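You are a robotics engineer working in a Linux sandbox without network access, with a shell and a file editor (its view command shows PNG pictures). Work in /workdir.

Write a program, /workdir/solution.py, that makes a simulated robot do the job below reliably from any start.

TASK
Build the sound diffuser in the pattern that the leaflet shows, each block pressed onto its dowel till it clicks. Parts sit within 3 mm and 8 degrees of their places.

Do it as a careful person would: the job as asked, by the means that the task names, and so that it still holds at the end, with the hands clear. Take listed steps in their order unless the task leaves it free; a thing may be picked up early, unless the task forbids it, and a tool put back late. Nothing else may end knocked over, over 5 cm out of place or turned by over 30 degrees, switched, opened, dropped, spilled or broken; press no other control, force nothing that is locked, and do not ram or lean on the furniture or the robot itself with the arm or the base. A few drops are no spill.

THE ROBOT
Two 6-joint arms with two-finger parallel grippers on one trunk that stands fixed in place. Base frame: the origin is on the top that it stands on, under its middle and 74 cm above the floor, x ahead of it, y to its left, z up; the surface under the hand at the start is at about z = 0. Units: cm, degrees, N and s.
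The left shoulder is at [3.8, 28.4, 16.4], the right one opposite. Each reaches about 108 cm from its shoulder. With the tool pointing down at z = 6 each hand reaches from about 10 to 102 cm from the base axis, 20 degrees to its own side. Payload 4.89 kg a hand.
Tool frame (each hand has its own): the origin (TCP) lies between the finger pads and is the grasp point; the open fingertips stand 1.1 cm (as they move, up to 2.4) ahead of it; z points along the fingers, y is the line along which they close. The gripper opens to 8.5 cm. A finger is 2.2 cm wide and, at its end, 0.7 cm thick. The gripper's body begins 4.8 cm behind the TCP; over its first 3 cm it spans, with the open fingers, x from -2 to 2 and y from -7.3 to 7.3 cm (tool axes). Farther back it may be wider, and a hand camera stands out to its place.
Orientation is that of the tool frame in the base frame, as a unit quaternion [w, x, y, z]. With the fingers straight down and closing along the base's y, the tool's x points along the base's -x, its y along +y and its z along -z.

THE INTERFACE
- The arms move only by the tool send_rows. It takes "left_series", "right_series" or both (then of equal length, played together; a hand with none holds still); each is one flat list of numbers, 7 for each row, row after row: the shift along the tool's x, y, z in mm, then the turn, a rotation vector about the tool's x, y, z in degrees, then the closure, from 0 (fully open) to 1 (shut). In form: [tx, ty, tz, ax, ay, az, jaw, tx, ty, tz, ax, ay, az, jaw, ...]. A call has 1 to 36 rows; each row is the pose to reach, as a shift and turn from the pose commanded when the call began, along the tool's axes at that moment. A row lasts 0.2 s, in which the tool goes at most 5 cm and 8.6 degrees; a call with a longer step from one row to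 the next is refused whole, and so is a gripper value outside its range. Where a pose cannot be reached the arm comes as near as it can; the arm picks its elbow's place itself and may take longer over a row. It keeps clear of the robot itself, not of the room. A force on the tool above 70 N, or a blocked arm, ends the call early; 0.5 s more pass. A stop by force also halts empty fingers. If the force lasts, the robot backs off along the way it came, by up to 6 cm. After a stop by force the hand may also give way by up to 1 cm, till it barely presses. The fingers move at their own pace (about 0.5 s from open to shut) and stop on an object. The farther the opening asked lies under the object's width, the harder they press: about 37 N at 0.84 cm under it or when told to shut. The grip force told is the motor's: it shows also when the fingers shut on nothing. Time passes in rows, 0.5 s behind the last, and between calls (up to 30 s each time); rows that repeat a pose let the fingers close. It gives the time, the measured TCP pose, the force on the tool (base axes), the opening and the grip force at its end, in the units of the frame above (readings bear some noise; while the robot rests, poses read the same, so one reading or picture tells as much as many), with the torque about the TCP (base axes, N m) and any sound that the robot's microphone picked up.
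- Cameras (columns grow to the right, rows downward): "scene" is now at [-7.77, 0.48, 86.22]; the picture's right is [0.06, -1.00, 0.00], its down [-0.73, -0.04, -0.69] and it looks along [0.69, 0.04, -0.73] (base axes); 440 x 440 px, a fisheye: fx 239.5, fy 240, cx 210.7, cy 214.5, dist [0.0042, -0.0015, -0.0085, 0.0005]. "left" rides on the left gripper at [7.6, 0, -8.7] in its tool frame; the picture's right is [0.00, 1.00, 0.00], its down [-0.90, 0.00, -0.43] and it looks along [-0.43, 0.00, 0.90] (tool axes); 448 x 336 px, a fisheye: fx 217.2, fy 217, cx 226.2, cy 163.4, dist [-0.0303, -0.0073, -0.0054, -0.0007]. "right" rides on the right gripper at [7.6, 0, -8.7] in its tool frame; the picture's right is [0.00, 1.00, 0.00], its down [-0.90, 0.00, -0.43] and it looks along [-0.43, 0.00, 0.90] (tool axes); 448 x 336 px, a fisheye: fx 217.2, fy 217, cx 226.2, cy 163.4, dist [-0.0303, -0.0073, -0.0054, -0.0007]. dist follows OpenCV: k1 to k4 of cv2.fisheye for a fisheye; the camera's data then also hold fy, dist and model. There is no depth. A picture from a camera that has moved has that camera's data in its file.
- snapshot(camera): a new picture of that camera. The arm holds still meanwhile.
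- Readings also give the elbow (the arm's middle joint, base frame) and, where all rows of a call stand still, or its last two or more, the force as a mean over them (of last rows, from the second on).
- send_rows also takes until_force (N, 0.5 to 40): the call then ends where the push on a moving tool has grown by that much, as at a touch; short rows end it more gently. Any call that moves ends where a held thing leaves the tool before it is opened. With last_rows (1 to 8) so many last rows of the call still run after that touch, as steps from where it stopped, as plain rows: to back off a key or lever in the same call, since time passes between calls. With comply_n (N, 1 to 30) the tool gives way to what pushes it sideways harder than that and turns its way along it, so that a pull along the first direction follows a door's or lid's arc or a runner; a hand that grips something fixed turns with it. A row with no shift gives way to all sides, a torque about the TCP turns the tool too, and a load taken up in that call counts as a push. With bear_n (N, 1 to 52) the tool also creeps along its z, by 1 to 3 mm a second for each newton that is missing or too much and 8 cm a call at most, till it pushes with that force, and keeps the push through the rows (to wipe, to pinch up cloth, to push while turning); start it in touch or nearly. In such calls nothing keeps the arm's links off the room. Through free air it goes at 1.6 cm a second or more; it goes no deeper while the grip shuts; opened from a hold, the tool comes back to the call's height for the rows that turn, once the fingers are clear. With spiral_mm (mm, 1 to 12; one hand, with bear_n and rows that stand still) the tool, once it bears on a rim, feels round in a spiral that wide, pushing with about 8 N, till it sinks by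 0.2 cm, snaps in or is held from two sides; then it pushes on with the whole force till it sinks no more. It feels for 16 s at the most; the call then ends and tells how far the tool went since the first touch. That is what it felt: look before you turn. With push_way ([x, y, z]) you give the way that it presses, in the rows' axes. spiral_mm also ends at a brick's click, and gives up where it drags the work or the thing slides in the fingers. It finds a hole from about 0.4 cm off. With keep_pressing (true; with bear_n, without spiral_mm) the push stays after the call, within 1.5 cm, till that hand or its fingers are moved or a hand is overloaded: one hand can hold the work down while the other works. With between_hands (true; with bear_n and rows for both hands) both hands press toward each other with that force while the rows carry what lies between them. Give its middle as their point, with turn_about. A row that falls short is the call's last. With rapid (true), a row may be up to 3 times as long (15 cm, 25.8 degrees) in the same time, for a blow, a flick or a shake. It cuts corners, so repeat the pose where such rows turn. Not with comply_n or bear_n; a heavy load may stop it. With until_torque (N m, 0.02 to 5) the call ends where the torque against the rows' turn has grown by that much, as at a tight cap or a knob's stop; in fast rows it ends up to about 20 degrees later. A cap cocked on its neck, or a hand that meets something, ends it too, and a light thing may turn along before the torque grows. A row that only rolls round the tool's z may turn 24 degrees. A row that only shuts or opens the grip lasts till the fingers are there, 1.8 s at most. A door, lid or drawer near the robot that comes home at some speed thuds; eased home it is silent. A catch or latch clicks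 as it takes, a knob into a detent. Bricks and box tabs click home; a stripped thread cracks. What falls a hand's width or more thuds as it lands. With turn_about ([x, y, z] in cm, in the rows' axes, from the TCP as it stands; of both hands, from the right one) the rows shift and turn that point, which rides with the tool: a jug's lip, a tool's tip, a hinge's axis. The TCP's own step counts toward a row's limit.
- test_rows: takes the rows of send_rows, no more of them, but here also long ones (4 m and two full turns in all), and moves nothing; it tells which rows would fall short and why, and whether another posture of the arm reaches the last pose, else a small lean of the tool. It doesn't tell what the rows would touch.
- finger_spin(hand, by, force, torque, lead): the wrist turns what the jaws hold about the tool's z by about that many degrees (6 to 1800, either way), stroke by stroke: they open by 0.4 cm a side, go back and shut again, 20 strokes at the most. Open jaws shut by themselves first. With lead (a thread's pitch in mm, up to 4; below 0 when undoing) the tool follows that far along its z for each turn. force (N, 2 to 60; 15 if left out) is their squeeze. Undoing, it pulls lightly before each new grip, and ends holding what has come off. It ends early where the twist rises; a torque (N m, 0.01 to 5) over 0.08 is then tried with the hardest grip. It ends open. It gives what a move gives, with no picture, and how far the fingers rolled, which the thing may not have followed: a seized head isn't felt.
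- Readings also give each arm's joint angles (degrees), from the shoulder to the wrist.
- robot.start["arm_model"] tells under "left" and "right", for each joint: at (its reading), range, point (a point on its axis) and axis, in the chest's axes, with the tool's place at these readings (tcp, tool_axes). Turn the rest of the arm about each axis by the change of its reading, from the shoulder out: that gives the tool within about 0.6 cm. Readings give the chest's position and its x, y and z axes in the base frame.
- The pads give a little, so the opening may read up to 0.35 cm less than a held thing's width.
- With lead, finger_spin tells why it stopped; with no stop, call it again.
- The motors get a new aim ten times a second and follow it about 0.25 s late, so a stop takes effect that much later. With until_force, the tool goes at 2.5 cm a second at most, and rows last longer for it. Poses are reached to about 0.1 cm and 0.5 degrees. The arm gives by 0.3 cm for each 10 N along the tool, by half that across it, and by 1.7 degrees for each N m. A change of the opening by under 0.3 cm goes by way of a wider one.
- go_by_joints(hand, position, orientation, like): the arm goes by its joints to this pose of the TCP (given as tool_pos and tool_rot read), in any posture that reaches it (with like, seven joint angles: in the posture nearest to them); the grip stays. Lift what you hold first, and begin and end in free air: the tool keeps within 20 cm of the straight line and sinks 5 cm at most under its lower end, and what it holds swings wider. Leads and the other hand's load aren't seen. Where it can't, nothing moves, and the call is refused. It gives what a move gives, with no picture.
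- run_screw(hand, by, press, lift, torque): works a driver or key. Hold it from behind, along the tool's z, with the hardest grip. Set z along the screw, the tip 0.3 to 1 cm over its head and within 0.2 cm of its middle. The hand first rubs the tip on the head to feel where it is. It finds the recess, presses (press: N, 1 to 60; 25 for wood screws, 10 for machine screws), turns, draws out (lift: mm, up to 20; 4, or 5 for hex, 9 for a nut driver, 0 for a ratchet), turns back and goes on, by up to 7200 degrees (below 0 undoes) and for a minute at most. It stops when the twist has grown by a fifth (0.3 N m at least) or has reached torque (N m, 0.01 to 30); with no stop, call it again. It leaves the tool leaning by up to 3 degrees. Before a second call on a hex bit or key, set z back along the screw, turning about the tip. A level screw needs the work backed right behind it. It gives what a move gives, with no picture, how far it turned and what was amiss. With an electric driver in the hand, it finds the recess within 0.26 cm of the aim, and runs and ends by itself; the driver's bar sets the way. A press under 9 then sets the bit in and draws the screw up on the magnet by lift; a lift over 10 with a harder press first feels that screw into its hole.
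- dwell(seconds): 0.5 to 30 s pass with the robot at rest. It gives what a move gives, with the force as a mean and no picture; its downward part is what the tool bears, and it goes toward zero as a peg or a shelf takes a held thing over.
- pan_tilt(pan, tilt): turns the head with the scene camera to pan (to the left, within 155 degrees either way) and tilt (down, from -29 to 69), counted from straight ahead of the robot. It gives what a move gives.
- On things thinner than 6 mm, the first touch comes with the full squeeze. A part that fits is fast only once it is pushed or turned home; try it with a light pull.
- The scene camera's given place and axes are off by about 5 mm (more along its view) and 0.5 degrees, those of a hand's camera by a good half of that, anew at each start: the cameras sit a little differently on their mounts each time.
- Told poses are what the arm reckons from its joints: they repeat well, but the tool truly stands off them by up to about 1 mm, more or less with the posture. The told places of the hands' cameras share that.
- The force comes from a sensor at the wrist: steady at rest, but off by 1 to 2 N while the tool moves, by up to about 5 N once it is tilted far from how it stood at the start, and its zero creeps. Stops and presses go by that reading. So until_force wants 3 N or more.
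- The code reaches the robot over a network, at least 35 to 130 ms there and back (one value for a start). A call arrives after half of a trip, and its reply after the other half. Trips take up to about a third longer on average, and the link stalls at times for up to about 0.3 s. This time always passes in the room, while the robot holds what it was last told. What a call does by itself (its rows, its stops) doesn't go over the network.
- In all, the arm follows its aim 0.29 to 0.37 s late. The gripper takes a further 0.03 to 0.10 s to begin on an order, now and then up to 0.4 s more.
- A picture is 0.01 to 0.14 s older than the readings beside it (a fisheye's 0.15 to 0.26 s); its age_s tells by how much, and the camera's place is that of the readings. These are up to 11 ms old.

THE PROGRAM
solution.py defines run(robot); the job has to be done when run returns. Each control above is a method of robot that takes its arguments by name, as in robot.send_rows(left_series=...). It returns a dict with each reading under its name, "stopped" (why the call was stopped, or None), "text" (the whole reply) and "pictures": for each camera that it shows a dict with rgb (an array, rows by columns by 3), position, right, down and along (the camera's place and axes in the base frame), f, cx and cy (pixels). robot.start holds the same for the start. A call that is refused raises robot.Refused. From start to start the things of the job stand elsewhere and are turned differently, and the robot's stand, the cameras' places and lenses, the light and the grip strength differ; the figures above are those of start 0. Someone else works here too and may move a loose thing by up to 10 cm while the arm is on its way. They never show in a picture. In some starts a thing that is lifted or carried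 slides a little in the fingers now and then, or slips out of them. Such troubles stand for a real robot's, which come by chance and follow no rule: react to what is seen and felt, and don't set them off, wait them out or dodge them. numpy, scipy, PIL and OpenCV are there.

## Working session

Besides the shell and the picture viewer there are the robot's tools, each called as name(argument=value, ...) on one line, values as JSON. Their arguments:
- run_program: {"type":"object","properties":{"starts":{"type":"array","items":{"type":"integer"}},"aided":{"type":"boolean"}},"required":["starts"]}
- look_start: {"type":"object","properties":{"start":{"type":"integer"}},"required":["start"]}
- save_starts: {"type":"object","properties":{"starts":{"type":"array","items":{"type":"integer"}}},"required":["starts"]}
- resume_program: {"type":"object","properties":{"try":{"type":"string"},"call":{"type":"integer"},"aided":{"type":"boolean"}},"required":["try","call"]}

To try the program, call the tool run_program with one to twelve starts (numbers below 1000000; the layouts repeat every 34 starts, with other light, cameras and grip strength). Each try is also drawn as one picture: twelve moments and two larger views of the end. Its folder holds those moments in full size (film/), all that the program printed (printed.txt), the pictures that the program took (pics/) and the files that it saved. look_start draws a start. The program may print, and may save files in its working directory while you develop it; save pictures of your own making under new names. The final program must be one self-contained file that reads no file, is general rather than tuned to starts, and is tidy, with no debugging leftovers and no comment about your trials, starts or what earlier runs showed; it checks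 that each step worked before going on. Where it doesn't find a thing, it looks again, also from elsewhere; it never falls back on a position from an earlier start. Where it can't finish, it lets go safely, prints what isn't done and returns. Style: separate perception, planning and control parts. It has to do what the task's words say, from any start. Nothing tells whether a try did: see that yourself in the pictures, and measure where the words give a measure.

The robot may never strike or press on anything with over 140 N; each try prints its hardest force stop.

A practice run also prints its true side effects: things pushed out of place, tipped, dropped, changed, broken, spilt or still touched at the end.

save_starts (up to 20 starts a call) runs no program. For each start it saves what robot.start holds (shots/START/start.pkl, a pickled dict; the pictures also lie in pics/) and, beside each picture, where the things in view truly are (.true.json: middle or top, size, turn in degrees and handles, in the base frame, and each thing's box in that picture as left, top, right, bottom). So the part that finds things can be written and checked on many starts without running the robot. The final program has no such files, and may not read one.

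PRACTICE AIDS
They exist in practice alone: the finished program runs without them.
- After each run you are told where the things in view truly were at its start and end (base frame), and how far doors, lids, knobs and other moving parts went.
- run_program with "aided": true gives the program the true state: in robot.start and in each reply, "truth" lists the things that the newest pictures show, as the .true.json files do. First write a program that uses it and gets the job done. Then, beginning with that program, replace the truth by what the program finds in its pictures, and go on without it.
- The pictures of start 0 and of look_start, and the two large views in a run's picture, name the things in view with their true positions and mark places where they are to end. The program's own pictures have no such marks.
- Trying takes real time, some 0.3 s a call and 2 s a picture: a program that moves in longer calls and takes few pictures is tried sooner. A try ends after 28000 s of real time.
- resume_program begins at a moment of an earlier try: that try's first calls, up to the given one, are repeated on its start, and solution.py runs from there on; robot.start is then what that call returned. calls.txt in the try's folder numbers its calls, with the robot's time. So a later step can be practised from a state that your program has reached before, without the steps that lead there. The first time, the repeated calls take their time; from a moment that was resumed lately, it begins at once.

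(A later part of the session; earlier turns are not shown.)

```bash
cd /workdir && cat parts/p4a*
```

```text
# ======================================================================================
# Perception: pictures, colours and edges
# ======================================================================================
def soft(x, width):
    """A soft test for x > 0."""
    return 0.5 + 0.5 * np.tanh(x / (2 * width))


def tones(rgb):
    """Log ratios green / red and blue / green, and log brightness; shade changes only the last."""
    log = np.log(rgb + 4)
    return log[..., 1] - log[..., 0], log[..., 2] - log[..., 1], np.log(rgb.mean(-1) + 4)


LOOKS = {  # how much a pixel looks like each material, from its tones relative to those of the desk
    "cream": lambda u, v, l: soft(u - 0.35 * v + 0.08 * l - 0.025, 0.012) * soft(0.19 - np.abs(v + 0.04), 0.025) * soft(l + 0.6, 0.1),
    "orange": lambda u, v, l: soft(-u - 0.35 * v - 0.36, 0.04) * soft(-v - 0.05, 0.04) * soft(-u - 0.17, 0.03),
    "blue": lambda u, v, l: soft(u - 0.23, 0.04) * soft(v - 0.33, 0.05) * soft(0.3 - l, 0.1),
    "black": lambda u, v, l: soft(v + 0.5 * u - 0.25 * l - 0.33, 0.035) * soft(0.62 - u - v, 0.05) * soft(-0.25 - l, 0.1),
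    "desk": lambda u, v, l: soft(0.05 - np.abs(u - 0.3 * v), 0.01) * soft(0.14 - np.abs(v), 0.03) * soft(l + 1, 0.1),
    "board": lambda u, v, l: soft(0.3 * v - u - 0.045, 0.012) * soft(u + 0.2, 0.02) * soft(0.14 - np.abs(v), 0.03),
    "paper": lambda u, v, l: soft(v - 0.14, 0.025) * soft(0.45 - v, 0.03) * soft(l + 0.55, 0.12),
    "brass": lambda u, v, l: soft(u - v - 0.25, 0.05) * soft(u + 0.22, 0.04),
}


class Lens:
    """What is learnt about one camera: how it sits on its mount, and the desk's hue in its pictures."""

    def __init__(self):
        self.error = np.zeros(6)  # shift (cm) and turn (radians), in the camera's axes
        self.hue = (-0.19, -0.34)

    def learn_hue(self, views):
        if not views:
            return
        spots = grid(np.arange(8, 70, 1.5), np.arange(-50, 50, 1.5), [0])
        u, v, _ = tones(np.concatenate([view.sample(view.smooth, spots)[view.sees(spots)] for view in views]))
        wood = (u > -0.42) & (u < -0.03) & (v > -0.55) & (v < -0.15)
        desk = wood & (np.abs(u - np.percentile(u[wood], 68)) < 0.03)
        self.hue = (float(np.median(u[desk])), float(np.median(v[desk])))


FAR = 255


class View:
    """One fisheye picture, with the places where the robot itself is in the way."""

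    def __init__(self, picture, lens, robot_spheres):
        self.lens = lens
        self.rgb = np.asarray(picture["rgb"], np.float32)
        self.smooth = cv2.GaussianBlur(self.rgb, (0, 0), 0.8)
        self._position = np.array(picture["position"], float)
        self._axes = np.array([picture["right"], picture["down"], picture["along"]], float)
        self._focal = np.array([picture["f"], picture.get("fy", picture["f"])])
        self._middle = np.array([picture["cx"], picture["cy"]])
        self._dist = np.array(picture["dist"], float)
        self._mounted, self._looks = (None,), {}
        self._reach = self._clear_reach(robot_spheres)

    def _mount(self):
        error = self.lens.error
        if self._mounted[0] is not error:
            axes = Rotation.from_rotvec(error[3:]).as_matrix().T @ self._axes
            self._mounted = error, self._position + error[:3] @ self._axes, axes
        return self._mounted

    @property
    def eye(self):
        return self._mount()[1]

    @property
    def axes(self):
        return self._mount()[2]

    def project(self, points):
        q = (points - self.eye) @ self.axes.T
        radius = np.hypot(q[..., 0], q[..., 1]) + 1e-9
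        angle = np.arctan2(radius, q[..., 2])
        a, k = np.minimum(angle, 1.4) ** 2, self._dist
        bent = angle * (1 + a * (k[0] + a * (k[1] + a * (k[2] + a * k[3]))))
        return q[..., :2] * (bent / radius)[..., None] * self._focal + self._middle

    def _clear_reach(self, spheres):
        """For each pixel, how far it sees before the robot is in the way: FAR if it isn't, 0 outside the lens circle."""
        reach, lens = np.full(self.rgb.shape[:2], FAR, np.uint8), np.zeros(self.rgb.shape[:2], np.uint8)
        cv2.circle(lens, tuple(int(c) for c in self._middle), int(0.96 * self._focal[0]), 1, -1)
        lens[[0, 1, -2, -1]], lens[:, [0, 1, -2, -1]] = 0, 0
        offsets = spheres[:, :3] - self.eye
        distance = np.linalg.norm(offsets, axis=1)
        ahead = (distance > 1.3 * spheres[:, 3]) & (offsets @ self.axes[2] > 0.1 * distance)
        sizes = 1.1 * self._focal[0] * np.arcsin(spheres[ahead, 3] / distance[ahead]) + 2
        discs = np.column_stack([(distance - spheres[:, 3])[ahead], self.project(spheres[ahead, :3]), sizes]).astype(int)
        for near, column, row, size in sorted(discs.tolist(), reverse=True):
            cv2.circle(reach, (column, row), size, near, -1)
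        return reach * lens

    @staticmethod
    def lookup(image, pixels, how=cv2.INTER_LINEAR):
        flat = pixels.reshape(-1, 2).astype(np.float32)
        padded = np.concatenate([flat, np.zeros((1024 - len(flat) % 1024, 2), np.float32)]).reshape(-1, 1024, 2)
        values = cv2.remap(image, padded, None, how).reshape((-1,) + image.shape[2:])
        return values[:len(flat)].reshape(pixels.shape[:-1] + image.shape[2:])

    def sample(self, image, points):
        return self.lookup(image, self.project(points))

    def sees(self, points, screens=(), pixels=None, before_robot=False):
        """Whether each point is in sight; one with the robot behind it counts only if that is asked for."""
        reach = self.lookup(self._reach, self.project(points) if pixels is None else pixels, cv2.INTER_NEAREST)
        seen = reach > np.linalg.norm(points - self.eye, axis=-1) if before_robot else reach == FAR
        for box in screens:
            seen &= ~box.hides(self.eye, points, 0.15)
        return seen

    def relative_tones(self):
        u, v, l = tones(self.smooth)
        u, v = u - self.lens.hue[0], v - self.lens.hue[1]
        wood = (self._reach == FAR) & (u > -0.2) & (u < 0.05) & (np.abs(v) < 0.12)
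        level = np.percentile((l - 3 * np.minimum(u, 0))[wood], 55) if wood.sum() > 2000 else 4.9
        return u, v, l - np.float32(level)

    def _brighter_than_around(self, blur, window):
        green = self.rgb[..., 1]
        around = cv2.medianBlur(green.astype(np.uint8), int(window) | 1)
        return np.log(cv2.GaussianBlur(green, (0, 0), blur) + 10) - np.log(around + np.float32(10))

    def looks(self, material):
        """Picture of how much each pixel looks like a material, from 0 to 1."""
        key = material, self.lens.hue
        if key not in self._looks:
            if material == "dowel":
                likeness = np.clip(self._brighter_than_around(1.2, 15) / 0.35, 0, 1)
            else:
                likeness = LOOKS[material](*self.relative_tones())
            if material == "cream":
                glare = soft(self.smooth[..., 0] - 248, 2) * soft(self.smooth[..., 1] - 228, 4)
                window = np.clip(2.8 * WIDTH * self._focal[0] / max(self.eye[2] - 3, 1), 21, 201)
                likeness = np.maximum(likeness, glare) * (0.45 + 0.55 * soft(self._brighter_than_around(1.2, window) - 0.08, 0.02))
            self._looks[key] = likeness.astype(np.float32)
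        return self._looks[key]


def agreement(views, material, points, screens=(), doubt=0.5):
    """How much points look like a material, as a mean over the views that see them; and in how many views."""
    total, count = np.zeros(points.shape[:-1]), np.zeros(points.shape[:-1])
    for view in views:
        pixels = view.project(points)
        rays = unit(points - view.eye)
        weight = view.sees(points, screens, pixels) * np.clip(-2.5 * rays[..., 2] - 0.9, 0.05, 1)
        total += weight * view.lookup(view.looks(material), pixels)
        count += weight
    return total / (count + doubt), count


def best_views(views, point, screens, most):
    """The nearest views that show a point."""
    around = point + 1.5 * CORNERS
    seeing = [view for view in views if view.sees(around, screens).mean() > 0.4]
    return sorted(seeing, key=lambda view: np.linalg.norm(view.eye - point))[:most]


def screens_between(screens, eye, centre, radius):
    """Those of the screens that stand near the line of sight."""
    line = eye + np.linspace(0, 1, 24)[:, None] * (centre - eye)
    return [box for box in screens if box.distance(line).min() < radius]


@dataclass
class Outline:
    """Points on the edges of a rigid thing, each with the normals of the two faces that meet there."""
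    points: np.ndarray
    first: np.ndarray
    second: np.ndarray

    @staticmethod
    def of_box(box, spacing, top_only=False):
        rows = []
        for along in range(2 if top_only else 3):
            a, b = (1 - along, 2) if along < 2 else (0, 1)
            n = max(2, int(round(2 * box.half[along] / spacing)))
            for s, t, share in grid([-1, 1], [1] if top_only else [-1, 1], (np.arange(n) + 0.5) / n):
                first, second = s * np.eye(3)[a], t * np.eye(3)[b]
                rows.append(((first + second + 0.9 * (2 * share - 1) * np.eye(3)[along]) * box.half, first, second))
        points, first, second = (np.array(column) for column in zip(*rows))
        return Outline(apply(box.T, points), first @ box.T[:3, :3].T, second @ box.T[:3, :3].T)

    @staticmethod
    def of_dowel(cell):
        out = compass(12)
        return Outline((*PITCH * cell_offset(cell), DOWEL_EDGE) + DOWEL_RADIUS * out, out, np.tile(Z, (len(out), 1)))

    def sight(self, T, eye):
        """Points, lines of sight, the way across each edge, and the two face normals, for one pose or many."""
        back = np.swapaxes(T[..., :3, :3], -1, -2)
        points, first, second = self.points @ back + T[..., None, :3, 3], self.first @ back, self.second @ back
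        rays = unit(points - eye)
        facing = -(rays * first).sum(-1), -(rays * second).sum(-1)
        across = unit(facing[0][..., None] * second - facing[1][..., None] * first)
        return points, across, (first, second), facing


@functools.lru_cache(maxsize=None)
def block_outline(colour, spacing):
    return Outline.of_box(Box(np.eye(4), np.subtract(block_size(colour), 2 * EDGE_INSET)), spacing)


def counted_faces(colour, normals, facing):
    """Faces that show their colour: the pale blocks differ from the desk only where lit from above."""
    return [(f > 0) & ((n[..., 2] > 0.7) | (colour != "cream")) for n, f in zip(normals, facing)]


def silhouette_score(views, colour, poses, screens):
    """For each pose, by how much more the inside of a block's outline has its colour than the outside."""
    outline = block_outline(colour, 2.3)
    total, count = np.zeros(len(poses)), np.zeros(len(poses))
    for view in views:
        points, across, normals, facing = outline.sight(poses, view.eye)
        first, second = counted_faces(colour, normals, facing)
        which, edge = np.nonzero(first ^ second)
        points, outward = points[which, edge], across[which, edge] * np.where(first[which, edge], 0.55, -0.55)[:, None]
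        near = screens_between(screens, view.eye, poses[0, :3, 3], 7)
        seen = view.sees(points, near)
        looks = view.looks(colour)
        step = view.sample(looks, points - outward) - 0.8 * view.sample(looks, points + outward)
        total += np.bincount(which, seen * step, len(poses))
        count += np.bincount(which, seen, len(poses))
    return total / (count + 3)


def match_edges(view, outline, T, reach, screens, colour):
    """Looks across each visible edge for the step in the picture; gives points, ways across, offsets and trust."""
    points, across, normals, facing = outline.sight(T, view.eye)
    most, least = np.maximum(*facing), np.minimum(*facing)
    rim = least < 0
    usable = (most > 0.12) & (rim | (least > 0.2))
    if colour == "dowel":
        usable &= facing[0] < 0.15
    usable[usable] = view.sees(points[usable], screens, before_robot=colour != "black")
    points, rim = points[usable], rim[usable]
    across = across[usable] * np.where(facing[0] > facing[1], 1, -1)[usable, None]
    pixel = np.linalg.norm(points - view.eye, axis=1) / 217
    if not len(points):
        return points, across, pixel, pixel, pixel
    n = int(np.ceil(2 * max(reach / pixel.mean(), 1.5))) + 4
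    steps = np.arange(-n, n + 1) / 2
    pixels = view.project(points[:, None] + (steps * pixel[:, None])[..., None] * across[:, None])
    rgb = view.lookup(view.smooth, pixels)
    mean = ndimage.uniform_filter1d(rgb, 9, axis=1) + 12
    change = (rgb[:, 3:] - rgb[:, :-3]) / (mean[:, 3:] + mean[:, :-3]) * 2
    light = change.mean(-1)
    plain = np.linalg.norm(rgb[:, 3:] - rgb[:, :-3], axis=-1)
    strength = np.sqrt(light ** 2 + 3 * ((change - light[..., None]) ** 2).sum(-1))
    middles = (steps[3:] + steps[:-3]) / 2
    merit = strength / (strength + 0.12) * np.exp(-0.5 * (middles / (0.4 * n)) ** 2)
    if colour == "dowel":
        merit *= light < 0
    elif colour in ("orange", "blue", "black"):
        looks = view.lookup(view.looks(colour), pixels)
        inner = ndimage.shift(looks, (0, 3), order=0, mode="nearest")[:, :-3]
        outer = ndimage.shift(looks, (0, -3), order=0, mode="nearest")[:, 3:]
        merit *= 0.25 + inner * np.where(rim[:, None], 1 - 0.7 * outer, outer)
    peak = np.zeros_like(plain, bool)
    peak[:, 1:-1] = (plain[:, 1:-1] >= plain[:, :-2]) & (plain[:, 1:-1] > plain[:, 2:])
    best = np.clip((merit * peak).argmax(1), 1, len(middles) - 2)
    rows = np.arange(len(points))
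    before, at, after = (plain[rows, best + k] for k in (-1, 0, 1))
    fine = np.clip(0.5 * (after - before) / np.maximum(2 * at - before - after, 1e-6), -1, 1)
    offset = (middles[best] + fine / 2) * pixel
    found = (merit * peak)[rows, best] > 0
    return points, across, offset, found * soft(strength[rows, best] - 0.045, 0.012) * soft(at - 4, 1), pixel


@dataclass
class Fit:
    T: np.ndarray
    support: float  # share of the visible edge points that lie on an edge in the pictures
    count: int


def fit_pose(views, parts, T, freedom, reaches, screens=()):
    """Moves a model till its edges lie on those in the pictures.

    parts lists (outline, colour); freedom says how far the pose may stray along (cm) and about (degrees) its own
    axes; screens is a list of boxes or gives one for a pose.
    """
    spread = np.concatenate([freedom[:3], np.radians(freedom[3:])])
    start, support, count = T, 0.0, 0
    radius = max(np.linalg.norm(outline.points, axis=1).max() for outline, _ in parts) + 1
    for reach in reaches:
        boxes = screens(T) if callable(screens) else screens
        rows = []
        for view in views:
            near = screens_between(boxes, view.eye, T[:3, 3], radius)
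            for outline, colour in parts:
                points, across, offset, trust, pixel = match_edges(view, outline, T, reach, near, colour)
                levers = np.cross(points - T[:3, 3], across)
                rows.append(np.column_stack([across @ T[:3, :3], levers @ T[:3, :3], offset, trust, pixel]))
        rows = np.concatenate(rows) if rows else np.zeros((0, 1))
        if len(rows) < 6:
            return Fit(T, 0.0, len(rows))
        J, (offset, trust, pixel) = rows[:, :-3], rows[:, -3:].T
        D = inverse(start) @ T
        strayed = np.concatenate([D[:3, 3], np.radians(rotvec(D[:3, :3]))])
        step = np.zeros(6)
        for scale in (0.6, 0.35, 0.2, 0.2):
            misfit = (offset - J @ step) / np.maximum(scale * reach, 0.6 * pixel)
            weight = trust / (1 + misfit ** 2) / (0.04 + 0.8 * pixel) ** 2
            step = np.linalg.solve(J.T @ (weight[:, None] * J) + np.diag(spread ** -2.0),
                                   J.T @ (weight * offset) - strayed / spread ** 2)
        T = T @ pose(Rotation.from_rotvec(step[3:]).as_matrix(), step[:3])
        support, count = float(np.mean(trust * (np.abs(offset - J @ step) < 0.05 + 0.7 * pixel))), len(rows)
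    return Fit(T, support, count)
```

```bash
cd /workdir && cat parts/p4b*
```

```text
# ======================================================================================
# Perception: finding the things
# ======================================================================================
FLAT = (30, 30, 1e-3, 1e-3, 1e-3, 30)  # freedom of a thing that stands flat on the desk
LOOSE = (3, 3, 2, 25, 25, 25)
MOUNT_SPREAD = np.array([0.3, 0.3, 0.5, 0.005, 0.005, 0.005])  # how far a hand camera may sit off its told place


def plane(xs, ys, z):
    return grid(xs, ys, [z]).reshape(len(xs), len(ys), 3)


def frame_parts(world):
    parts = [(Outline.of_box(Box(pose(p=(0, 0, RIM_TOP / 2)), FRAME_SIZE), 1.2, top_only=True), None)]
    for colour in COLOURS:
        boxes = [Box(seat(cell, c), block_size(c)) for cell, c in world.placed.items() if c == colour]
        if boxes:
            parts.append((join([Outline.of_box(box, 0.7, top_only=True) for box in boxes]), colour))
    free = [Outline.of_dowel(cell) for cell in CELLS if cell not in world.placed]
    return parts + ([(join(free), "dowel")] if free else [])


def join(outlines):
    return Outline(*(np.concatenate([getattr(o, name) for o in outlines]) for name in ("points", "first", "second")))


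class Shrunk(Box):
    """A box that doesn't hide its own edges."""

    def hides(self, eye, points, grow=0.0):
        return super().hides(eye, points + 0.35 * unit(eye - points), -0.03)


def fit_frame(views, world, T, reaches, others=()):
    def screens(frame):
        return [Shrunk(box.T, 2 * box.half) for box in world.placed_boxes(frame)] + world.loose + list(others)

    return fit_pose(views, frame_parts(world), T, FLAT, reaches, screens)


def calibrate_lenses(views, world):
    """Finds how the cameras sit from pictures of the bare frame; gives the frame's pose, or None if they disagree."""
    marks = np.concatenate([[(*PITCH * cell_offset(cell), DOWEL_EDGE) for cell in CELLS],
                            CORNERS[1::2] * FRAME_SIZE * (0.5, 0.5, 1)])
    sightings = []
    for view in views:
        if view.sees(apply(world.frame, marks)).mean() > 0.7:
            fit = max((fit_pose([view], frame_parts(world), world.frame @ pose(p=start), (3, 3, 1.5, 1.5, 1.5, 10),
                                (0.6, 0.45, 0.3, 0.2, 0.15)) for start in (0 * X, *0.6 * compass(6))), key=lambda fit: fit.support)
            seen = marks[view.sees(apply(fit.T, marks))]
            if fit.support > 0.6:
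                sightings.append((view, seen, view.project(apply(fit.T, seen))))
    lenses = list(dict.fromkeys(view.lens for view in views))
    if any(sum(view.lens is lens for view, _, _ in sightings) < 2 for lens in lenses):
        return None

    def misfits(unknowns):
        for lens, error in zip(lenses, unknowns[3:].reshape(-1, 6)):
            lens.error = error * MOUNT_SPREAD
        frame = world.frame @ flat_pose(*unknowns[:3])
        pixels = [(view.project(apply(frame, seen)) - found).ravel() for view, seen, found in sightings]
        return np.concatenate([np.concatenate(pixels) / 0.7, unknowns[3:]])

    best = least_squares(misfits, np.zeros(3 + 6 * len(lenses)), loss="soft_l1").x
    if np.sqrt(np.mean(misfits(best) ** 2)) < 1.5:
        return world.frame @ flat_pose(*best[:3])
    misfits(0 * best)
    return None


def track_frame(view, world, others=()):
    """The frame's pose from one picture, or None where it isn't about where it was."""
    fit = fit_frame([view], world, world.frame, (0.6, 0.45, 0.3, 0.2, 0.15), others)
    rivals = [fit_frame([view], world, fit.T @ pose(p=PITCH * way), (0.15,), others).support for way in compass(4)]
    return fit.T if fit.count > 40 and fit.support > max(0.5, *rivals) and gap(fit.T, world.frame)[0] < 1.5 else None


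def search_frame(views, world, xs=(5, 62), ys=(-42, 42)):
    """Finds the frame by its dowels and the blocks that already sit on it."""
    step = 0.3
    xs, ys = np.arange(xs[0] - 10, xs[1] + 10, step), np.arange(ys[0] - 10, ys[1] + 10, step)
    maps = {None: ndimage.gaussian_filter(ndimage.maximum_filter(
        agreement(views, "dowel", plane(xs, ys, DOWEL_EDGE))[0], 2), 0.7)}
    maps[None] -= ndimage.uniform_filter(maps[None], 9)
    for colour in set(world.placed.values()):
        top = agreement(views, colour, plane(xs, ys, PLATE_TOP + HEIGHTS[colour]))[0]
        maps[colour] = ndimage.uniform_filter(top, 15) - 0.5 * ndimage.uniform_filter(top, 25)
    border, found = int(10 / step), []
    for yaw in np.arange(0, 360 if world.placed else 180, 2.0):
        score = 0
        for cell in CELLS:
            i, j = border + np.round(turn(Z, yaw)[:2, :2] @ cell_offset(cell) * PITCH / step).astype(int)
            score = score + maps[world.placed.get(cell)][i:i + len(xs) - 2 * border, j:j + len(ys) - 2 * border]
        i, j = np.unravel_index(score.argmax(), score.shape)
        found.append((score[i, j], xs[border + i], ys[border + j], yaw))
    T = flat_pose(*max(found)[1:])
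    near = best_views(views, T[:3, 3] + 3 * Z, [], 8)
    fit = fit_frame(near, world, T, (0.6, 0.5, 0.4, 0.3))
    if not world.placed and hanger_lead(views, fit.T, world.loose) < 0:
        fit.T = fit.T @ flat_pose(0, 0, 180)
    return fit


def hanger_lead(views, frame, screens):
    """By how much more the frame's +y side shows the brass hanger than its other side."""
    spots = apply(HANGER.T, grid([-1.7, -1, 1, 1.7], [-0.7, 0, 0.7], [0.5]))
    sides = [agreement(views, "brass", apply(frame @ flat_pose(0, 0, yaw), spots), screens)[0].mean() for yaw in (0, 180)]
    return sides[0] - sides[1]


def sheet_pose(x, y, yaw):
    return flat_pose(x, y, yaw - 90) @ pose(turn(X, SHEET_SLOPE))


def search_sheet(views):
    """Finds the leaflet: white within its margins, dark at the chart, and no paper round it."""
    width, length = SHEET_SIZE
    side, rising = width / 2, np.linspace(1, length - 1, 8)
    white = np.concatenate([grid([-side + 0.8, side - 0.8], rising, [0]), grid(np.linspace(-19, 19, 9), [0.7, 13.6], [0])])
    dark = np.concatenate([grid([-side - 1.2, side + 1.2], rising[:4], [0]), grid(np.linspace(-19, 19, 9), [-1.2], [0]),
                           grid(CHART_AT[0] + np.array([-4, 0, 4]), CHART_AT[1] + np.array([-3, 0, 3]), [0])])
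    best = np.array([55.0, 0.0, 0.0])
    for steps, counts in (((1.5, 1.5, 5), (10, 26, 3)), ((0.4, 0.4, 1), (4, 4, 4))):
        trials = best + grid(*[step * np.arange(-n, n + 1) for step, n in zip(steps, counts)])
        poses = np.array([sheet_pose(0, 0, yaw) for yaw in np.unique(trials[:, 2])])
        turned = poses[np.unique(trials[:, 2], return_inverse=True)[1], :3, :3]
        points = np.concatenate([white, dark]) @ np.swapaxes(turned, 1, 2) + (trials * (1, 1, 0))[:, None]
        paper = agreement(views, "paper", points)[0]
        score = paper[:, :len(white)].mean(1) - paper[:, len(white):].mean(1)
        best = trials[score.argmax()]
    return sheet_pose(*best) if score.max() > 0.3 else None


def read_chart(view, sheet, screens):
    """The pattern from the leaflet's view from above, or None where this picture leaves a doubt."""
    middles = np.array([(*CHART_PITCH * cell_offset(cell), 0) for cell in CELLS])
    half = CHART_PITCH * np.array([2, 1.5]) + 0.6
    border = np.concatenate([grid(np.linspace(-0.9, 0.9, 8) * half[0], [-half[1], half[1]], [0]),
                             grid([-half[0], half[0]], np.linspace(-0.9, 0.9, 6) * half[1], [0])])
    outward = 0.4 * np.sign(border) * np.isclose(np.abs(border), (*half, 1))
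    places = grid(CHART_AT[0] + np.arange(-1.6, 1.7, 0.15), CHART_AT[1] + np.arange(-1.6, 1.7, 0.15), [0])[:, None]

    def colours(points):
        return view.sample(view.smooth, apply(sheet, points))

    contrast = tones(colours(places + border + outward))[2] - tones(colours(places + border - outward))[2]
    place = places[np.minimum(contrast, 1).mean(1).argmax()]
    patches = place + middles[:, None] + grid([-0.5, 0, 0.5], [-0.5, 0, 0.5], [0])
    if np.minimum(contrast, 1).mean(1).max() < 0.6 or view.sees(apply(sheet, patches), screens).mean(1).min() < 1:
        return None
    paper = np.median(colours(place + border + 1.5 * outward), 0)
    u, v, l = (a - b for a, b in zip(tones(np.median(colours(patches), 1)), tones(paper)))
    names = np.where(u < -0.3, "orange", np.where(u + v > 0.3, "blue", np.where(l > np.median(l[np.abs(u) < 0.15]), "cream", "black")))
    if any((names == colour).sum() != EACH for colour in COLOURS) or l[names == "cream"].min() < l[names == "black"].max() + 0.2:
        return None
    hanger = grid([-0.8, 0.8], half[1] + np.array([0.5, 1.1]), [0])
    upper, lower = (tones(colours(place + way * hanger))[1].mean() for way in (1, -1))
    return dict(zip(CELLS, (str(name) for name in (names if upper < lower else names[::-1]))))


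def search_desk(views):
    """y of the desk's right and left edges."""
    ys = np.arange(-90, 90, 0.5)
    points = plane(np.arange(10, 70, 1.5), ys, 0)
    wood = np.median(agreement(views, "desk", points, doubt=0.05)[0] + agreement(views, "board", points, doubt=0.05)[0], 0)
    inside = np.clip(wood, 0, 0.7) - 0.35
    span = int(DESK_WIDTH / 0.5)
    first = int(np.convolve(inside, np.ones(span), "valid").argmax())
    return ys[first], ys[first] + DESK_WIDTH


def search_boards(views, world):
    xs, ys = np.arange(0, 75, 0.5), np.arange(-75, 75, 0.5)
    points = plane(xs, ys, BOARD_SIZE[2])
    evidence = agreement(views, "board", points)[0] - agreement(views, "desk", points)[0]
    evidence[(world.frame_boxes()[0].distance(points) < 0.5) | (points[..., 1] < world.desk[0])] = -0.5
    local, boards = plane(np.arange(-24, 24.1, 0.5), np.arange(-24, 24.1, 0.5), 0), []
    for _ in range(2):
        found = []
        for yaw in np.arange(-90, 90, 3.0):
            kernel = Box(flat_pose(0, 0, yaw), (*BOARD_SIZE[:2], 9)).distance(local) < 0
            score = cv2.filter2D(evidence, -1, kernel / kernel.sum(), borderType=cv2.BORDER_CONSTANT)
            i, j = np.unravel_index(score.argmax(), score.shape)
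            found.append((score[i, j], xs[i], ys[j], yaw))
        if max(found)[0] > 0.15:
            boards.append(Box(flat_pose(*max(found)[1:], BOARD_SIZE[2] / 2), BOARD_SIZE))
            evidence[boards[-1].distance(points) < 1] = -0.5
    return boards


@functools.lru_cache(maxsize=None)
def resting_turns(colour):
    """Ways in which a block may stand, lie or lean."""
    turns = [turn(Z, yaw) for yaw in range(0, 90, 10)]
    turns += [turn(Z, way) @ turn(X, 18) @ turn(Z, yaw) for way in range(0, 360, 45) for yaw in range(0, 90, 22)]
    turns += [turn(Z, yaw) @ turn(X, pitch) @ turn(Z, roll) for yaw in range(0, 180, 12)
              for pitch, roll in ((90, 0), (90, 18), (90, -18), (74, 0), (106, 0), (56, 0), (124, 0))]
    return np.array(turns)


def settled(block, world):
    """A fitted pose made level, and set on the desk or a board, where it nearly is so."""
    R = block.T[:3, :3]
    up = R[:, np.abs(R[2]).argmax()]
    up = up * np.sign(up[2])
    if angle_between(up, Z) > 3.5:
        return block.T
    T = pose(turn_onto(up, Z) @ R, block.centre)
    lowest = Box(T, 2 * block.half).corners()[:, 2].min()
    floor = BOARD_SIZE[2] if world.board_edge(block.centre) < 0.5 else 0.0
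    return shifted(T, (floor - lowest) * Z) if abs(floor - lowest) < 0.45 else T


def steadiness(colour, T, supports):
    """1 for a pose in which a block is borne on all sides, less where it would hover, fall over or sink in."""
    outline = apply(T, block_outline(colour, 1.1).points)
    gaps = np.min([outline[:, 2]] + [box.distance(outline) for box in supports], axis=0)
    borne = (outline[gaps < 0.55] - T[:3, 3]) @ compass(8).T
    if gaps.min() < -0.7:
        return 0.72 if gaps.min() > -1.2 else 0.4
    return 1.0 if borne.max(0, initial=-9).min() > -0.3 else 0.72


def block_fill(views, colour, T, screens):
    """Share of a block's visible faces that has its colour, and how much of them is seen."""
    normals = np.repeat(np.concatenate([np.eye(3), -np.eye(3)]), 8, axis=0)
    spots = np.where(normals != 0, normals, np.tile(0.6 * CORNERS, (6, 1))) * np.array(block_size(colour)) / 2
    points, normals = apply(T, spots), normals @ T[:3, :3].T
    total, seen, whole = 0.0, 1e-3, 1e-2
    for view in views:
        facing = -(unit(points - view.eye) * normals).sum(-1)
        weight = counted_faces(colour, [normals], [facing - 0.2])[0] * facing
        whole += weight.sum()
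        weight = weight * view.sees(points, screens)
        total, seen = total + weight @ view.sample(view.looks(colour), points), seen + weight.sum()
    return total / seen, seen / whole


def fit_block(views, colour, T, screens, reaches=(1.0, 0.7, 0.5, 0.35, 0.25), spacing=1.1, freedom=LOOSE):
    fit = fit_pose(views, [(block_outline(colour, spacing), colour)], T, freedom, reaches, screens)
    fit.support *= min(1.0, block_fill(views, colour, fit.T, screens)[0] / 0.6) * min(1.0, fit.count / 16)
    if colour == "cream":
        fit.support *= np.clip(silhouette_score(views, colour, fit.T[None], screens)[0] / 0.3, 0, 1)
    return fit


def likeliest(fits, colour, supports):
    return max(fits, key=lambda fit: fit.support * steadiness(colour, fit.T, supports))


def refit_block(views, colour, T, screens, supports):
    """Fits a block from a pose that is nearly right; the squat ones may rest on another face than was thought."""
    turns = [np.eye(3)] + ([turn(X, 90), turn(Y, 90)] if abs(HEIGHTS[colour] - WIDTH) < 2 else [])
    reaches, plumb = (0.8, 0.6, 0.4, 0.3, 0.25), np.abs(T[2, :3]) > 0.99999
    fits = [fit_block(views, colour, T @ pose(R), screens, reaches, 0.7) for R in turns]
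    fits[0].support += 0.02
    if plumb.any():  # one that rested level most likely still does
        fits.append(fit_block(views, colour, T, screens, reaches, 0.7, np.where([*plumb, *~plumb], 0.2, LOOSE)))
        fits[-1].support += 0.06
    return likeliest(fits, colour, supports)


def locate_block(views, colour, point, screens, supports):
    """The best pose for a block of this colour round a point."""
    turns = resting_turns(colour)
    rise = np.abs(turns[:, 2]) @ (np.array(block_size(colour)) / 2)
    floor = max(0.0, point[2] - 3.6)
    poses = np.tile(np.eye(4), (len(turns), 1, 1))
    poses[:, :3, :3], poses[:, :2, 3], poses[:, 2, 3] = turns, point[:2], rise + floor + 0.4
    for step, keep in ((1.3, 40), (0.6, 14), (0.3, 6)):
        moves = np.concatenate([grid([-step, 0, step], [-step, 0, step], [0]), grid([0], [0], [-0.5, 0.6])])
        trials = np.repeat(poses[:, None], len(moves), 1)
        trials[..., :3, 3] += moves
        scores = silhouette_score(views[:5], colour, trials.reshape(-1, 4, 4), screens).reshape(len(poses), -1)
        order = np.argsort(-scores.max(1))[:keep]
        poses = trials[order, scores.argmax(1)[order]]
        if scores.max() < 0.12:
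            return Fit(poses[0], 0.0, 0)
    if colour == "cream":
        upright = [flat_pose(*xy, yaw, floor + 2) for xy in (poses[0, :2, 3], point[:2]) for yaw in (0, 30, 60)]
        poses = np.concatenate([poses[:4], upright])
    fit = likeliest([fit_block(views, colour, T, screens) for T in poses], colour, supports)
    return refit_block(views, colour, fit.T, screens, supports) if fit.support > 0.2 else fit


def could_rest(block, world, screens):
    """Whether a block may truly be there: on the desk or on something, and inside nothing."""
    things = screens + world.frame_boxes() + world.leaflet_boxes()[1:]
    core, lowest = apply(block.T, 0.5 * CORNERS * block.half), block.corners()[:, 2].min()
    outline = apply(block.T, block_outline(block.colour, 1.1).points)
    borne = lowest < BOARD_SIZE[2] + 0.9 or any(box.distance(outline).min() < 0.7 for box in things)
    return (borne and lowest > -0.9 and world.on_desk(block.centre, -0.5)
            and all(box.distance(core).min() > 0 for box in things))


def colour_peaks(views, world, colour, region):
    """Places where the views agree on a block's colour, best first."""
    xs, ys = (np.arange(*span, 0.75) for span in region)
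    layers = [(xs, ys, 3.5)]
    if world.frame is not None:
        over_frame = [axis[np.abs(axis - middle) < 15] for axis, middle in zip((xs, ys), world.frame[:2, 3])]
        tallest = max((HEIGHTS[placed] for placed in world.placed.values()), default=1.2)
        layers += [(*over_frame, z) for z in np.arange(6, tallest + 6, 2.5) if min(map(len, over_frame))]
    peaks = []
    for layer in layers:
        points = plane(*layer)
        filled = agreement(views, colour, points, world.leaflet_boxes()[:1])[0]
        score = ndimage.uniform_filter(filled, 4) - (0.7 * ndimage.uniform_filter(filled, 14) if colour == "cream" else 0)
        score = ndimage.gaussian_filter(score, 1.2) * world.on_desk(points, 0.5)
        for box in world.screens() + world.leaflet_boxes()[1:]:
            score[box.distance(points) < 0.8] = 0
        high = (score == ndimage.maximum_filter(score, 5)) & (score > (0.1 if colour == "cream" else 0.3))
        peaks += [(value - 0.01 * point[2], *point) for value, point in zip(score[high], points[high])]
    return [np.array(peak[1:]) for peak in sorted(peaks, reverse=True)]


def search_blocks(views, world, colour, fixtures, region=((3, 80), (-76, 76))):
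    """Blocks of one colour besides those that the world knows, best first; fixtures are the robot's fixed spheres."""
    def clear_of_robot(point):
        return (np.linalg.norm(fixtures[:, :3] - point, axis=1) > fixtures[:, 3] + 1.5).all()

    found = []
    for point in list(filter(clear_of_robot, colour_peaks(views, world, colour, region)))[:9]:
        screens = world.screens() + found
        near = best_views(views, point, screens, 7)
        if near and all(block.distance(point) > 0.8 for block in found):
            supports = screens + world.boards + world.frame_boxes()
            fit = locate_block(near, colour, point, screens, supports)
            block = Block(colour, fit.T, fit.support * steadiness(colour, fit.T, supports) * min(1, 0.4 + 0.3 * len(near)), near)
            if fit.support > 0.42 and clear_of_robot(block.centre) and could_rest(block, world, screens):
                block.T = settled(block, world)
                if block.T[2, 2] < 0:
                    block.turn_ends()
                found.append(block)
    return sorted(found, key=lambda block: -block.support)


def seems_gone(view, block, screens):
    """Whether a picture shows the block's place well, but not the block."""
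    fill, seen = block_fill([view], block.colour, block.T, screens)
    if seen < 0.7 or np.linalg.norm(view.eye - block.centre) > 36 or angle_between(view.eye - block.centre, Z) > 50:
        return False
    fit = fit_block([view], block.colour, block.T, screens, (0.7, 0.5, 0.3))
    return fill < 0.2 or (fit.count >= 16 and (fit.support < 0.3 or gap(fit.T, block.T)[0] > 1.3))


def hole_contrast(view, block, end, screens):
    """By how much the middle of an end face (+1 or -1) is darker than the ring round it; None if not seen well."""
    face = block.T @ pose(p=(0, 0, end * block.half[2]))
    ring = compass(12)
    middles = grid(np.arange(-0.3, 0.31, 0.1), np.arange(-0.3, 0.31, 0.1), [0])[:, None]
    to_eye = view.eye - face[:3, 3]
    if (angle_between(to_eye, end * face[:3, 2]) > 58 or np.linalg.norm(to_eye) > 27
            or not view.sees(apply(face, ring), screens).all()):
        return None
    light = np.log(view.smooth.mean(-1) + 4)
    inner, outer = (view.sample(light, apply(face, middles + radius * ring)) for radius in (0.22, 0.85))
    return float((np.percentile(outer, 20, axis=1) - inner.mean(1)).max())


def fit_held(view, colour, T):
    """Fits the block in the fingers, where it can only slide along the pads or swing about the line between them."""
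    def fit_from(start, swing, reaches):
        return fit_pose([view], [(block_outline(colour, 0.35), colour)], start, (0.6, 0.06, 0.6, 0.6, swing, 0.6), reaches)

    best = fit_from(T, 0.6, (0.35, 0.25, 0.15, 0.1))
    for swing, pitches, lead in ((0.6, [0], 0.02), (6, [-14, 0, 14], 0.1)):
        if best.support < 0.8:
            fits = [fit_from(T @ pose(turn(Y, pitch), (x, 0, z)), swing, (0.8, 0.6, 0.4, 0.25, 0.15, 0.1))
                    for x, z, pitch in grid([-0.7, 0, 0.7], [-1.2, -0.4, 0.4], pitches)]
            rivals = [fit for fit in fits if fit.support > best.support + lead and fit.count > 0.7 * best.count
                      and gap(fit.T, T)[0] < 2.2]
            best = max(rivals, key=lambda fit: fit.support, default=best)
    return best
```

```bash
cd /workdir && sed -n 1,270p parts/p5*
```

```text
# ======================================================================================
# Planning
# ======================================================================================
TRAVEL_HEIGHT = 15.0  # fingers and loads travel above the tallest block
TRAVEL_MARGIN = 2.0
GRASP_MARGIN = 0.25
SELF_MARGIN = 0.6  # the robot keeps about this far from itself
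ARM_GAP = 1.5  # between one arm and the way of the other
MOST_TILT = 62.0  # of the tool from straight down
RELEASE_OPENING = 5.6
MOST_MOVES = 3  # of a block that is only set aside
MOST_DRAGS = 6
RESTING = (np.eye(3), turn(Y, 90), turn(Y, -90), turn(Y, 180))  # standing, lying either way, on its head
PARKED = ((-5, 60, 55, 90, 0), (-10, 35, 25, 90, 0))  # joints 2 to 6
NO_SPHERES = np.zeros((0, 4))


def other(side):
    return next(name for name in SIDES if name != side)


def tilt(R):
    """Degrees by which the fingers lean from straight down."""
    return angle_between(R[:3, 2], -Z)


def backed(T, by):
    return shifted(T, -by * T[:3, 2])


def lowest_tip(R):
    """The lowest point of the shut fingertips in the tool frame, when the tool is turned by R."""
    return np.array([*(-np.sign(np.round(R[2, :2], 1)) * (1.1, 0.6)), tip_lead(0)])


def centred(grasp):
    """The same grasp, with the block's axes chosen so that the fingers close along its y."""
    return flat_pose(0, 0, 90 - 90 * round(heading(grasp[:3, 1]) / 90)) @ grasp


def load_spheres(colour, grasp, radius=0.0):
    """Spheres along the edges of a held block, in the tool frame."""
    points = apply(inverse(grasp), block_outline(colour, 1.5).points)
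    return np.column_stack([points, np.full(len(points), radius)])


@functools.lru_cache(maxsize=None)
def grasps(colour):
    """(cost, tool pose in the block's axes) for each way to hold a block, with the fingers closing along its y."""
    block, found = Box(np.eye(4), block_size(colour)), []
    for pitch in (0, 180, *(sign * a for a in (15, 32, 45, 58, 75, 90, 105, 122, 135, 148, 165) for sign in (1, -1))):
        R = turn(Y, pitch) @ DOWN
        side, _, end = np.sign(np.round(-R[:, 2], 3))
        endwise = abs(R[2, 2]) > 0.9
        holds = ((0, 1.8, 0), (0.3, 0.95, 0)) if endwise else ((0, 2.3, 0), (0.2, 1.5, 0), (0.2, 2.3, 0.7), (0.4, 1.5, 0.7))
        for cost, inset, aside in holds + (((0.5, 0.85, 0), (0.6, 0.85, 0.7)) if colour == "cream" else ()):
            pinch = np.array([side * aside, 0, end * max(block.half[2] - inset, 0)])
            grasp = backed(pose(R, pinch), tip_lead(WIDTH) - 1.0)
            palm = moved_spheres(grasp, gripper_spheres(WIDTH)[1])
            if (block.distance(palm[:, :3]) - palm[:, 3]).min() > 0.15 and not any(np.allclose(grasp, g) for _, g in found):
                found.append((cost, grasp))
    return found


def onward_grasp(colour, R):
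    """A plain grasp for taking a block on towards its dowel, when it rests turned by R."""
    options = [flat_pose(0, 0, spin) @ grasp for _, grasp in grasps(colour) for spin in (0, 180)]
    return min((grasp for grasp in options if tilt(R @ grasp[:3, :3]) < 46), key=lambda grasp: tilt(grasp) - R[2] @ grasp[:3, 0])


@dataclass
class Move:
    """A route to a pose in free air, from where the hand looks and then goes on to its goal."""
    side: str
    legs: list
    goal: np.ndarray = None
    opening: float = None
    block: Block = None
    cell: tuple = None
    slide: np.ndarray = None  # by how much the block is dragged, where it can't be grasped

    @property
    def ready(self):
        return self.legs[-1][-1]


class Planner:
    def __init__(self, arms, hands, world):
        self.arms, self.hands, self.world = arms, hands, world
        self.failures = []  # (side, tool pose) that didn't work out
        self.hold_yaw = True  # till it is known what stands near the shoulders
        self.wanted = NO_SPHERES  # the room for which blocks are being moved aside
        self.drags = 0  # since a block last clicked home

    # ---- collisions

    def joints(self, side):
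        return self.arms[side].inverse(self.hands[side].T)[0][0]

    def body_spheres(self, side):
        return self.arms[side].spheres(self.hands[side].T, self.hands[side].opening)[0]

    def fixtures(self, bulk=0.0):
        return np.concatenate([grown(MAST, bulk / 2)] + [grown(arm.foot, bulk) for arm in self.arms.values()])

    def load(self, side):
        hand = self.hands[side]
        return load_spheres(hand.block.colour, hand.grasp) if hand.block else NO_SPHERES

    def free_yaws(self, side):
        """The span through which the first joint turns without sweeping a block away with the shoulder housing."""
        yaws = np.arange(-140.0, 141)
        now = self.joints(side)[0]
        if self.hold_yaw:
            return now - 1, now + 1
        ball, room = self.arms[side].shoulder_ball(yaws), np.full(len(yaws), 9.0)
        for box in self.world.loose + self.world.placed_boxes():
            room = np.minimum(room, box.distance(ball) - SHOULDER_RADIUS)
        blocked = yaws[(room < min(0.4, np.interp(now, yaws, room) - 0.05)) & (np.abs(yaws - now) > 0.5)]
        return blocked[blocked < now].max(initial=yaws[0]), blocked[blocked > now].min(initial=yaws[-1])

    def clearance(self, side, poses, opening, load=NO_SPHERES, margin=0.0, but=None, beside=NO_SPHERES):
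        """For each tool pose, the room that is left beyond the margin; below 0 it collides or is out of reach."""
        poses = np.reshape(poses, (-1, 4, 4))
        arm = self.arms[side]
        q, spare = arm.inverse(poses)
        low, high = self.free_yaws(side)
        result = np.full(len(poses), -9.0)
        reached = (spare > 1.5) & (q[:, 0] > low) & (q[:, 0] < high)
        if not reached.any():
            return result
        housing, upper, fore, wrist = arm.links(q[reached])
        pads, rest = gripper_spheres(round(opening, 1))
        hand = moved_spheres(poses[reached], grown(np.concatenate([pads, grown(rest, 0.2), load]), margin))
        links = grown(np.concatenate([upper[:, 1:], fore, wrist], 1), 0.3)
        moving = np.concatenate([hand, links], 1)
        room = np.minimum((hand[..., 2] - hand[..., 3]).min(1), 3.0)
        index, spheres = np.repeat(np.arange(len(moving)), moving.shape[1]), moving.reshape(-1, 4)
        for box in [block for block in self.world.loose if block is not but] + self.world.standing_boxes():
            reach = np.abs(box.T[:3, :3]) @ box.half + 3
            near = np.flatnonzero(spheres[:, 2] - spheres[:, 3] < box.centre[2] + reach[2])
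            near = near[(np.abs(spheres[near, :2] - box.centre[:2]) < reach[:2] + spheres[near, 3:]).all(1)]
            np.minimum.at(room, index[near], box.distance(spheres[near, :3]) - spheres[near, 3])
        bare = moved_spheres(poses[reached], np.concatenate([pads, rest]))
        ends = np.concatenate([bare, wrist, moved_spheres(poses[reached], load)], 1)
        outer = np.concatenate([ends, fore], 1)
        gaps = [sphere_gap(outer, self.fixtures(FOOT_BULK)), sphere_gap(ends, np.concatenate([housing, upper[:, :7]], 1)),
                sphere_gap(bare, fore) + 0.5, sphere_gap(upper, MAST) + 3.5]
        if len(beside):
            gaps.append(sphere_gap(np.concatenate([outer, upper, housing], 1), beside))
        result[reached] = np.minimum(room, np.min(gaps, axis=0) - SELF_MARGIN)
        return result

    def effort(self, side, poses):
        """Cost of taking a hand to each pose: far joint travel, reaching across, joints near their limits, past failures."""
        poses = np.reshape(poses, (-1, 4, 4))
        q, spare = self.arms[side].inverse(poses)
        cost = (np.abs(q - self.joints(side)).max(1) / 250 + 0.04 * np.maximum(20 - spare, 0)
                + 0.03 * np.maximum(-SIDES[side] * poses[:, 1, 3], 0))
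        return cost + 0.8 * self.failed(poses, [side])

    def failed(self, poses, sides=SIDES):
        """How often a pose like each of these didn't work out."""
        count = np.zeros(len(poses))
        for side, T in self.failures:
            alike = (poses[:, :3, :3] * T[:3, :3]).sum((1, 2)) > 2.75
            count += alike & (np.linalg.norm(poses[:, :3, 3] - T[:3, 3], axis=1) < 3) & (side in sides)
        return count

    # ---- routes

    def swing(self, side, A, B):
        """Poses on the way from A to B by the joints, with an even climb."""
        arm = self.arms[side]
        start, end = arm.inverse([A, B])[0]
        share = np.linspace(0, 1, 2 + int(max(np.abs(end - start).max() / 6, np.abs(end - start)[:3].max() / 2)))[1:]
        poses = arm.forward(start + share[:, None] * (end - start))
        poses[:, 2, 3] = A[2, 3] + share * (B[2, 3] - A[2, 3])
        poses[-1] = B
        return poses

    def ways_out(self, side, T):
        """Ways in which a hand may rise: straight up, back along the fingers, or away from its shoulder."""
        away = unit((T[:3, 3] - self.arms[side].base) * (1, 1, 0))
        return [way for way in unit([Z, Z - T[:3, 2], -T[:3, 2], Z + 0.4 * away, Z + away]) if way[2] > 0.3]

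    def route(self, side, goal, beside=NO_SPHERES):
        """Legs that take a hand up, across and down to a pose; None if there are none."""
        hand, arm, load = self.hands[side], self.arms[side], self.load(side)
        carried = np.concatenate([*gripper_spheres(round(hand.opening, 1)), load])

        def room(poses):
            return self.clearance(side, poses, hand.opening, load, TRAVEL_MARGIN, beside=beside).min()

        def raised(poses, height):
            poses = np.array(poses)
            spheres = moved_spheres(poses, carried)
            poses[..., 2, 3] += np.maximum(height - (spheres[..., 2] - spheres[..., 3]).min(-1), 0)
            return poses

        def above(T, height, least):
            tops = [shifted(T, (raised(T, height) - T)[2, 3] * way / way[2]) for way in self.ways_out(side, T)]
            return next((top for top in tops if room(straight(T, top)) >= least), None)

        present = room(hand.T)
        distance, angle = gap(hand.T, goal)
        if distance < 5 and angle < 20 and room(straight(hand.T, goal)) >= min(0.0, present - 0.05):
            return [straight(hand.T, goal)]
        ways = ((TRAVEL_HEIGHT, False), (22, False), (30, False), (36, False), (22, True), (36, True))
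        for give, (height, detour) in itertools.product((0.05, 0.5) if present < 0 else (0.05,), ways):
            tightest = min(0.0, present - give)
            stops = [above(hand.T, height, tightest), above(goal, height, 0.0)]
            if any(stop is None for stop in stops):
                continue
            if detour:
                stops[1:1] = arm.forward(np.array([(yaw, 0, 85, 85, 90, roll) for yaw, *_, roll in arm.inverse(stops)[0]]))
            legs = [list(raised(self.swing(side, A, B), height)) for A, B in zip(stops, stops[1:])]
            rooms = self.clearance(side, np.concatenate(legs), hand.opening, load, TRAVEL_MARGIN, beside=beside)
            if rooms[2:].min(initial=rooms[-1]) >= 0 and rooms.min() >= tightest:
                return [straight(hand.T, stops[0]), *legs, straight(stops[-1], goal)]
        return None

    def free_pose(self, side, poses, opening, load=NO_SPHERES):
        """The first of the poses that has the room needed for travel."""
        room = self.clearance(side, poses, opening, load, TRAVEL_MARGIN)
        return poses[int(np.argmax(room > 0.05))] if room.max() > 0.05 else None

    def is_parked(self, side):
        yaw, *rest = self.joints(side)
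        return yaw < 20 and any(np.abs(np.subtract(rest, shape)).max() < 3 for shape in PARKED)

    def parking(self, side, needed=NO_SPHERES):
        """A route to a raised rest that keeps off the spheres which the other arm needs."""
        arm = self.arms[side]
        yaws = [self.joints(side)[0], *np.arange(-75.0, 91, 15)]
        options = sorted((abs(yaw + 15) / 50 + k, (yaw, *shape)) for yaw in yaws for k, shape in enumerate(PARKED))
        poses = arm.forward(np.array([q for _, q in options]))
        for T in poses[self.clearance(side, poses, self.hands[side].opening, margin=TRAVEL_MARGIN) > 0]:
            if not len(needed) or sphere_gap(arm.spheres(T, FULL_OPENING)[0], needed) > ARM_GAP + 1:
                legs = self.route(side, T, beside=self.body_spheres(other(side)))
                if legs:
                    return legs
        return None

    def swept(self, move):
        """Spheres that the arm fills in a move."""
        poses = np.concatenate(move.legs + ([] if move.goal is None else [straight(move.ready, move.goal)]))
        poses = np.concatenate([poses[::3], [move.ready], poses[-1:]])
        load = moved_spheres(poses, self.load(move.side))
        return np.concatenate([self.arms[move.side].spheres(poses, FULL_OPENING), load], 1).reshape(-1, 4)

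    # ---- where to look from

    def viewpoint(self, point, distance, way=Z, spread=20, sides=SIDES, unlike=(), but=None):
        """A move to where a hand's camera sees a point, if it can be from the given way and unlike the given views."""
        onto = turn_onto(Z, way)
        ways = [(0, unit(way))] + [(0.45 * k, onto @ turn(axis, k * spread) @ Z) for k in (1, 2) for axis in compass(8)]
        screens = [box for box in self.world.screens(but) if box.distance(point) > 0]
        costs, poses = [], []
        for cost, out in ways:
            eye = point + distance * out
            hidden = any(box.hides(eye, point + 0.5 * CORNERS, 0.3).any() for box in screens)
            if angle_between(out, Z) < 60 and not hidden:
                for roll in range(0, 360, 45):
                    R = turn_onto(Z, out) @ turn(Z, roll) @ DOWN @ turn(Y, 15)
                    costs.append(cost + sum(1.2 * max(0, 1 - angle_between(view.eye - point, out) / 35)
                                            + 0.8 * max(0, 1 - angle_between(view.axes[0], R[:, 1]) / 110) for view in unlike))
                    poses.append(pose(R, eye - R @ CAMERA_AT))
        trials = [(cost + 0.3 * self.is_parked(side), side, T) for side in sides if poses and not self.hands[other(side)].block
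                  for cost, T, room in zip(costs + self.effort(side, poses), poses, self.clearance(
```

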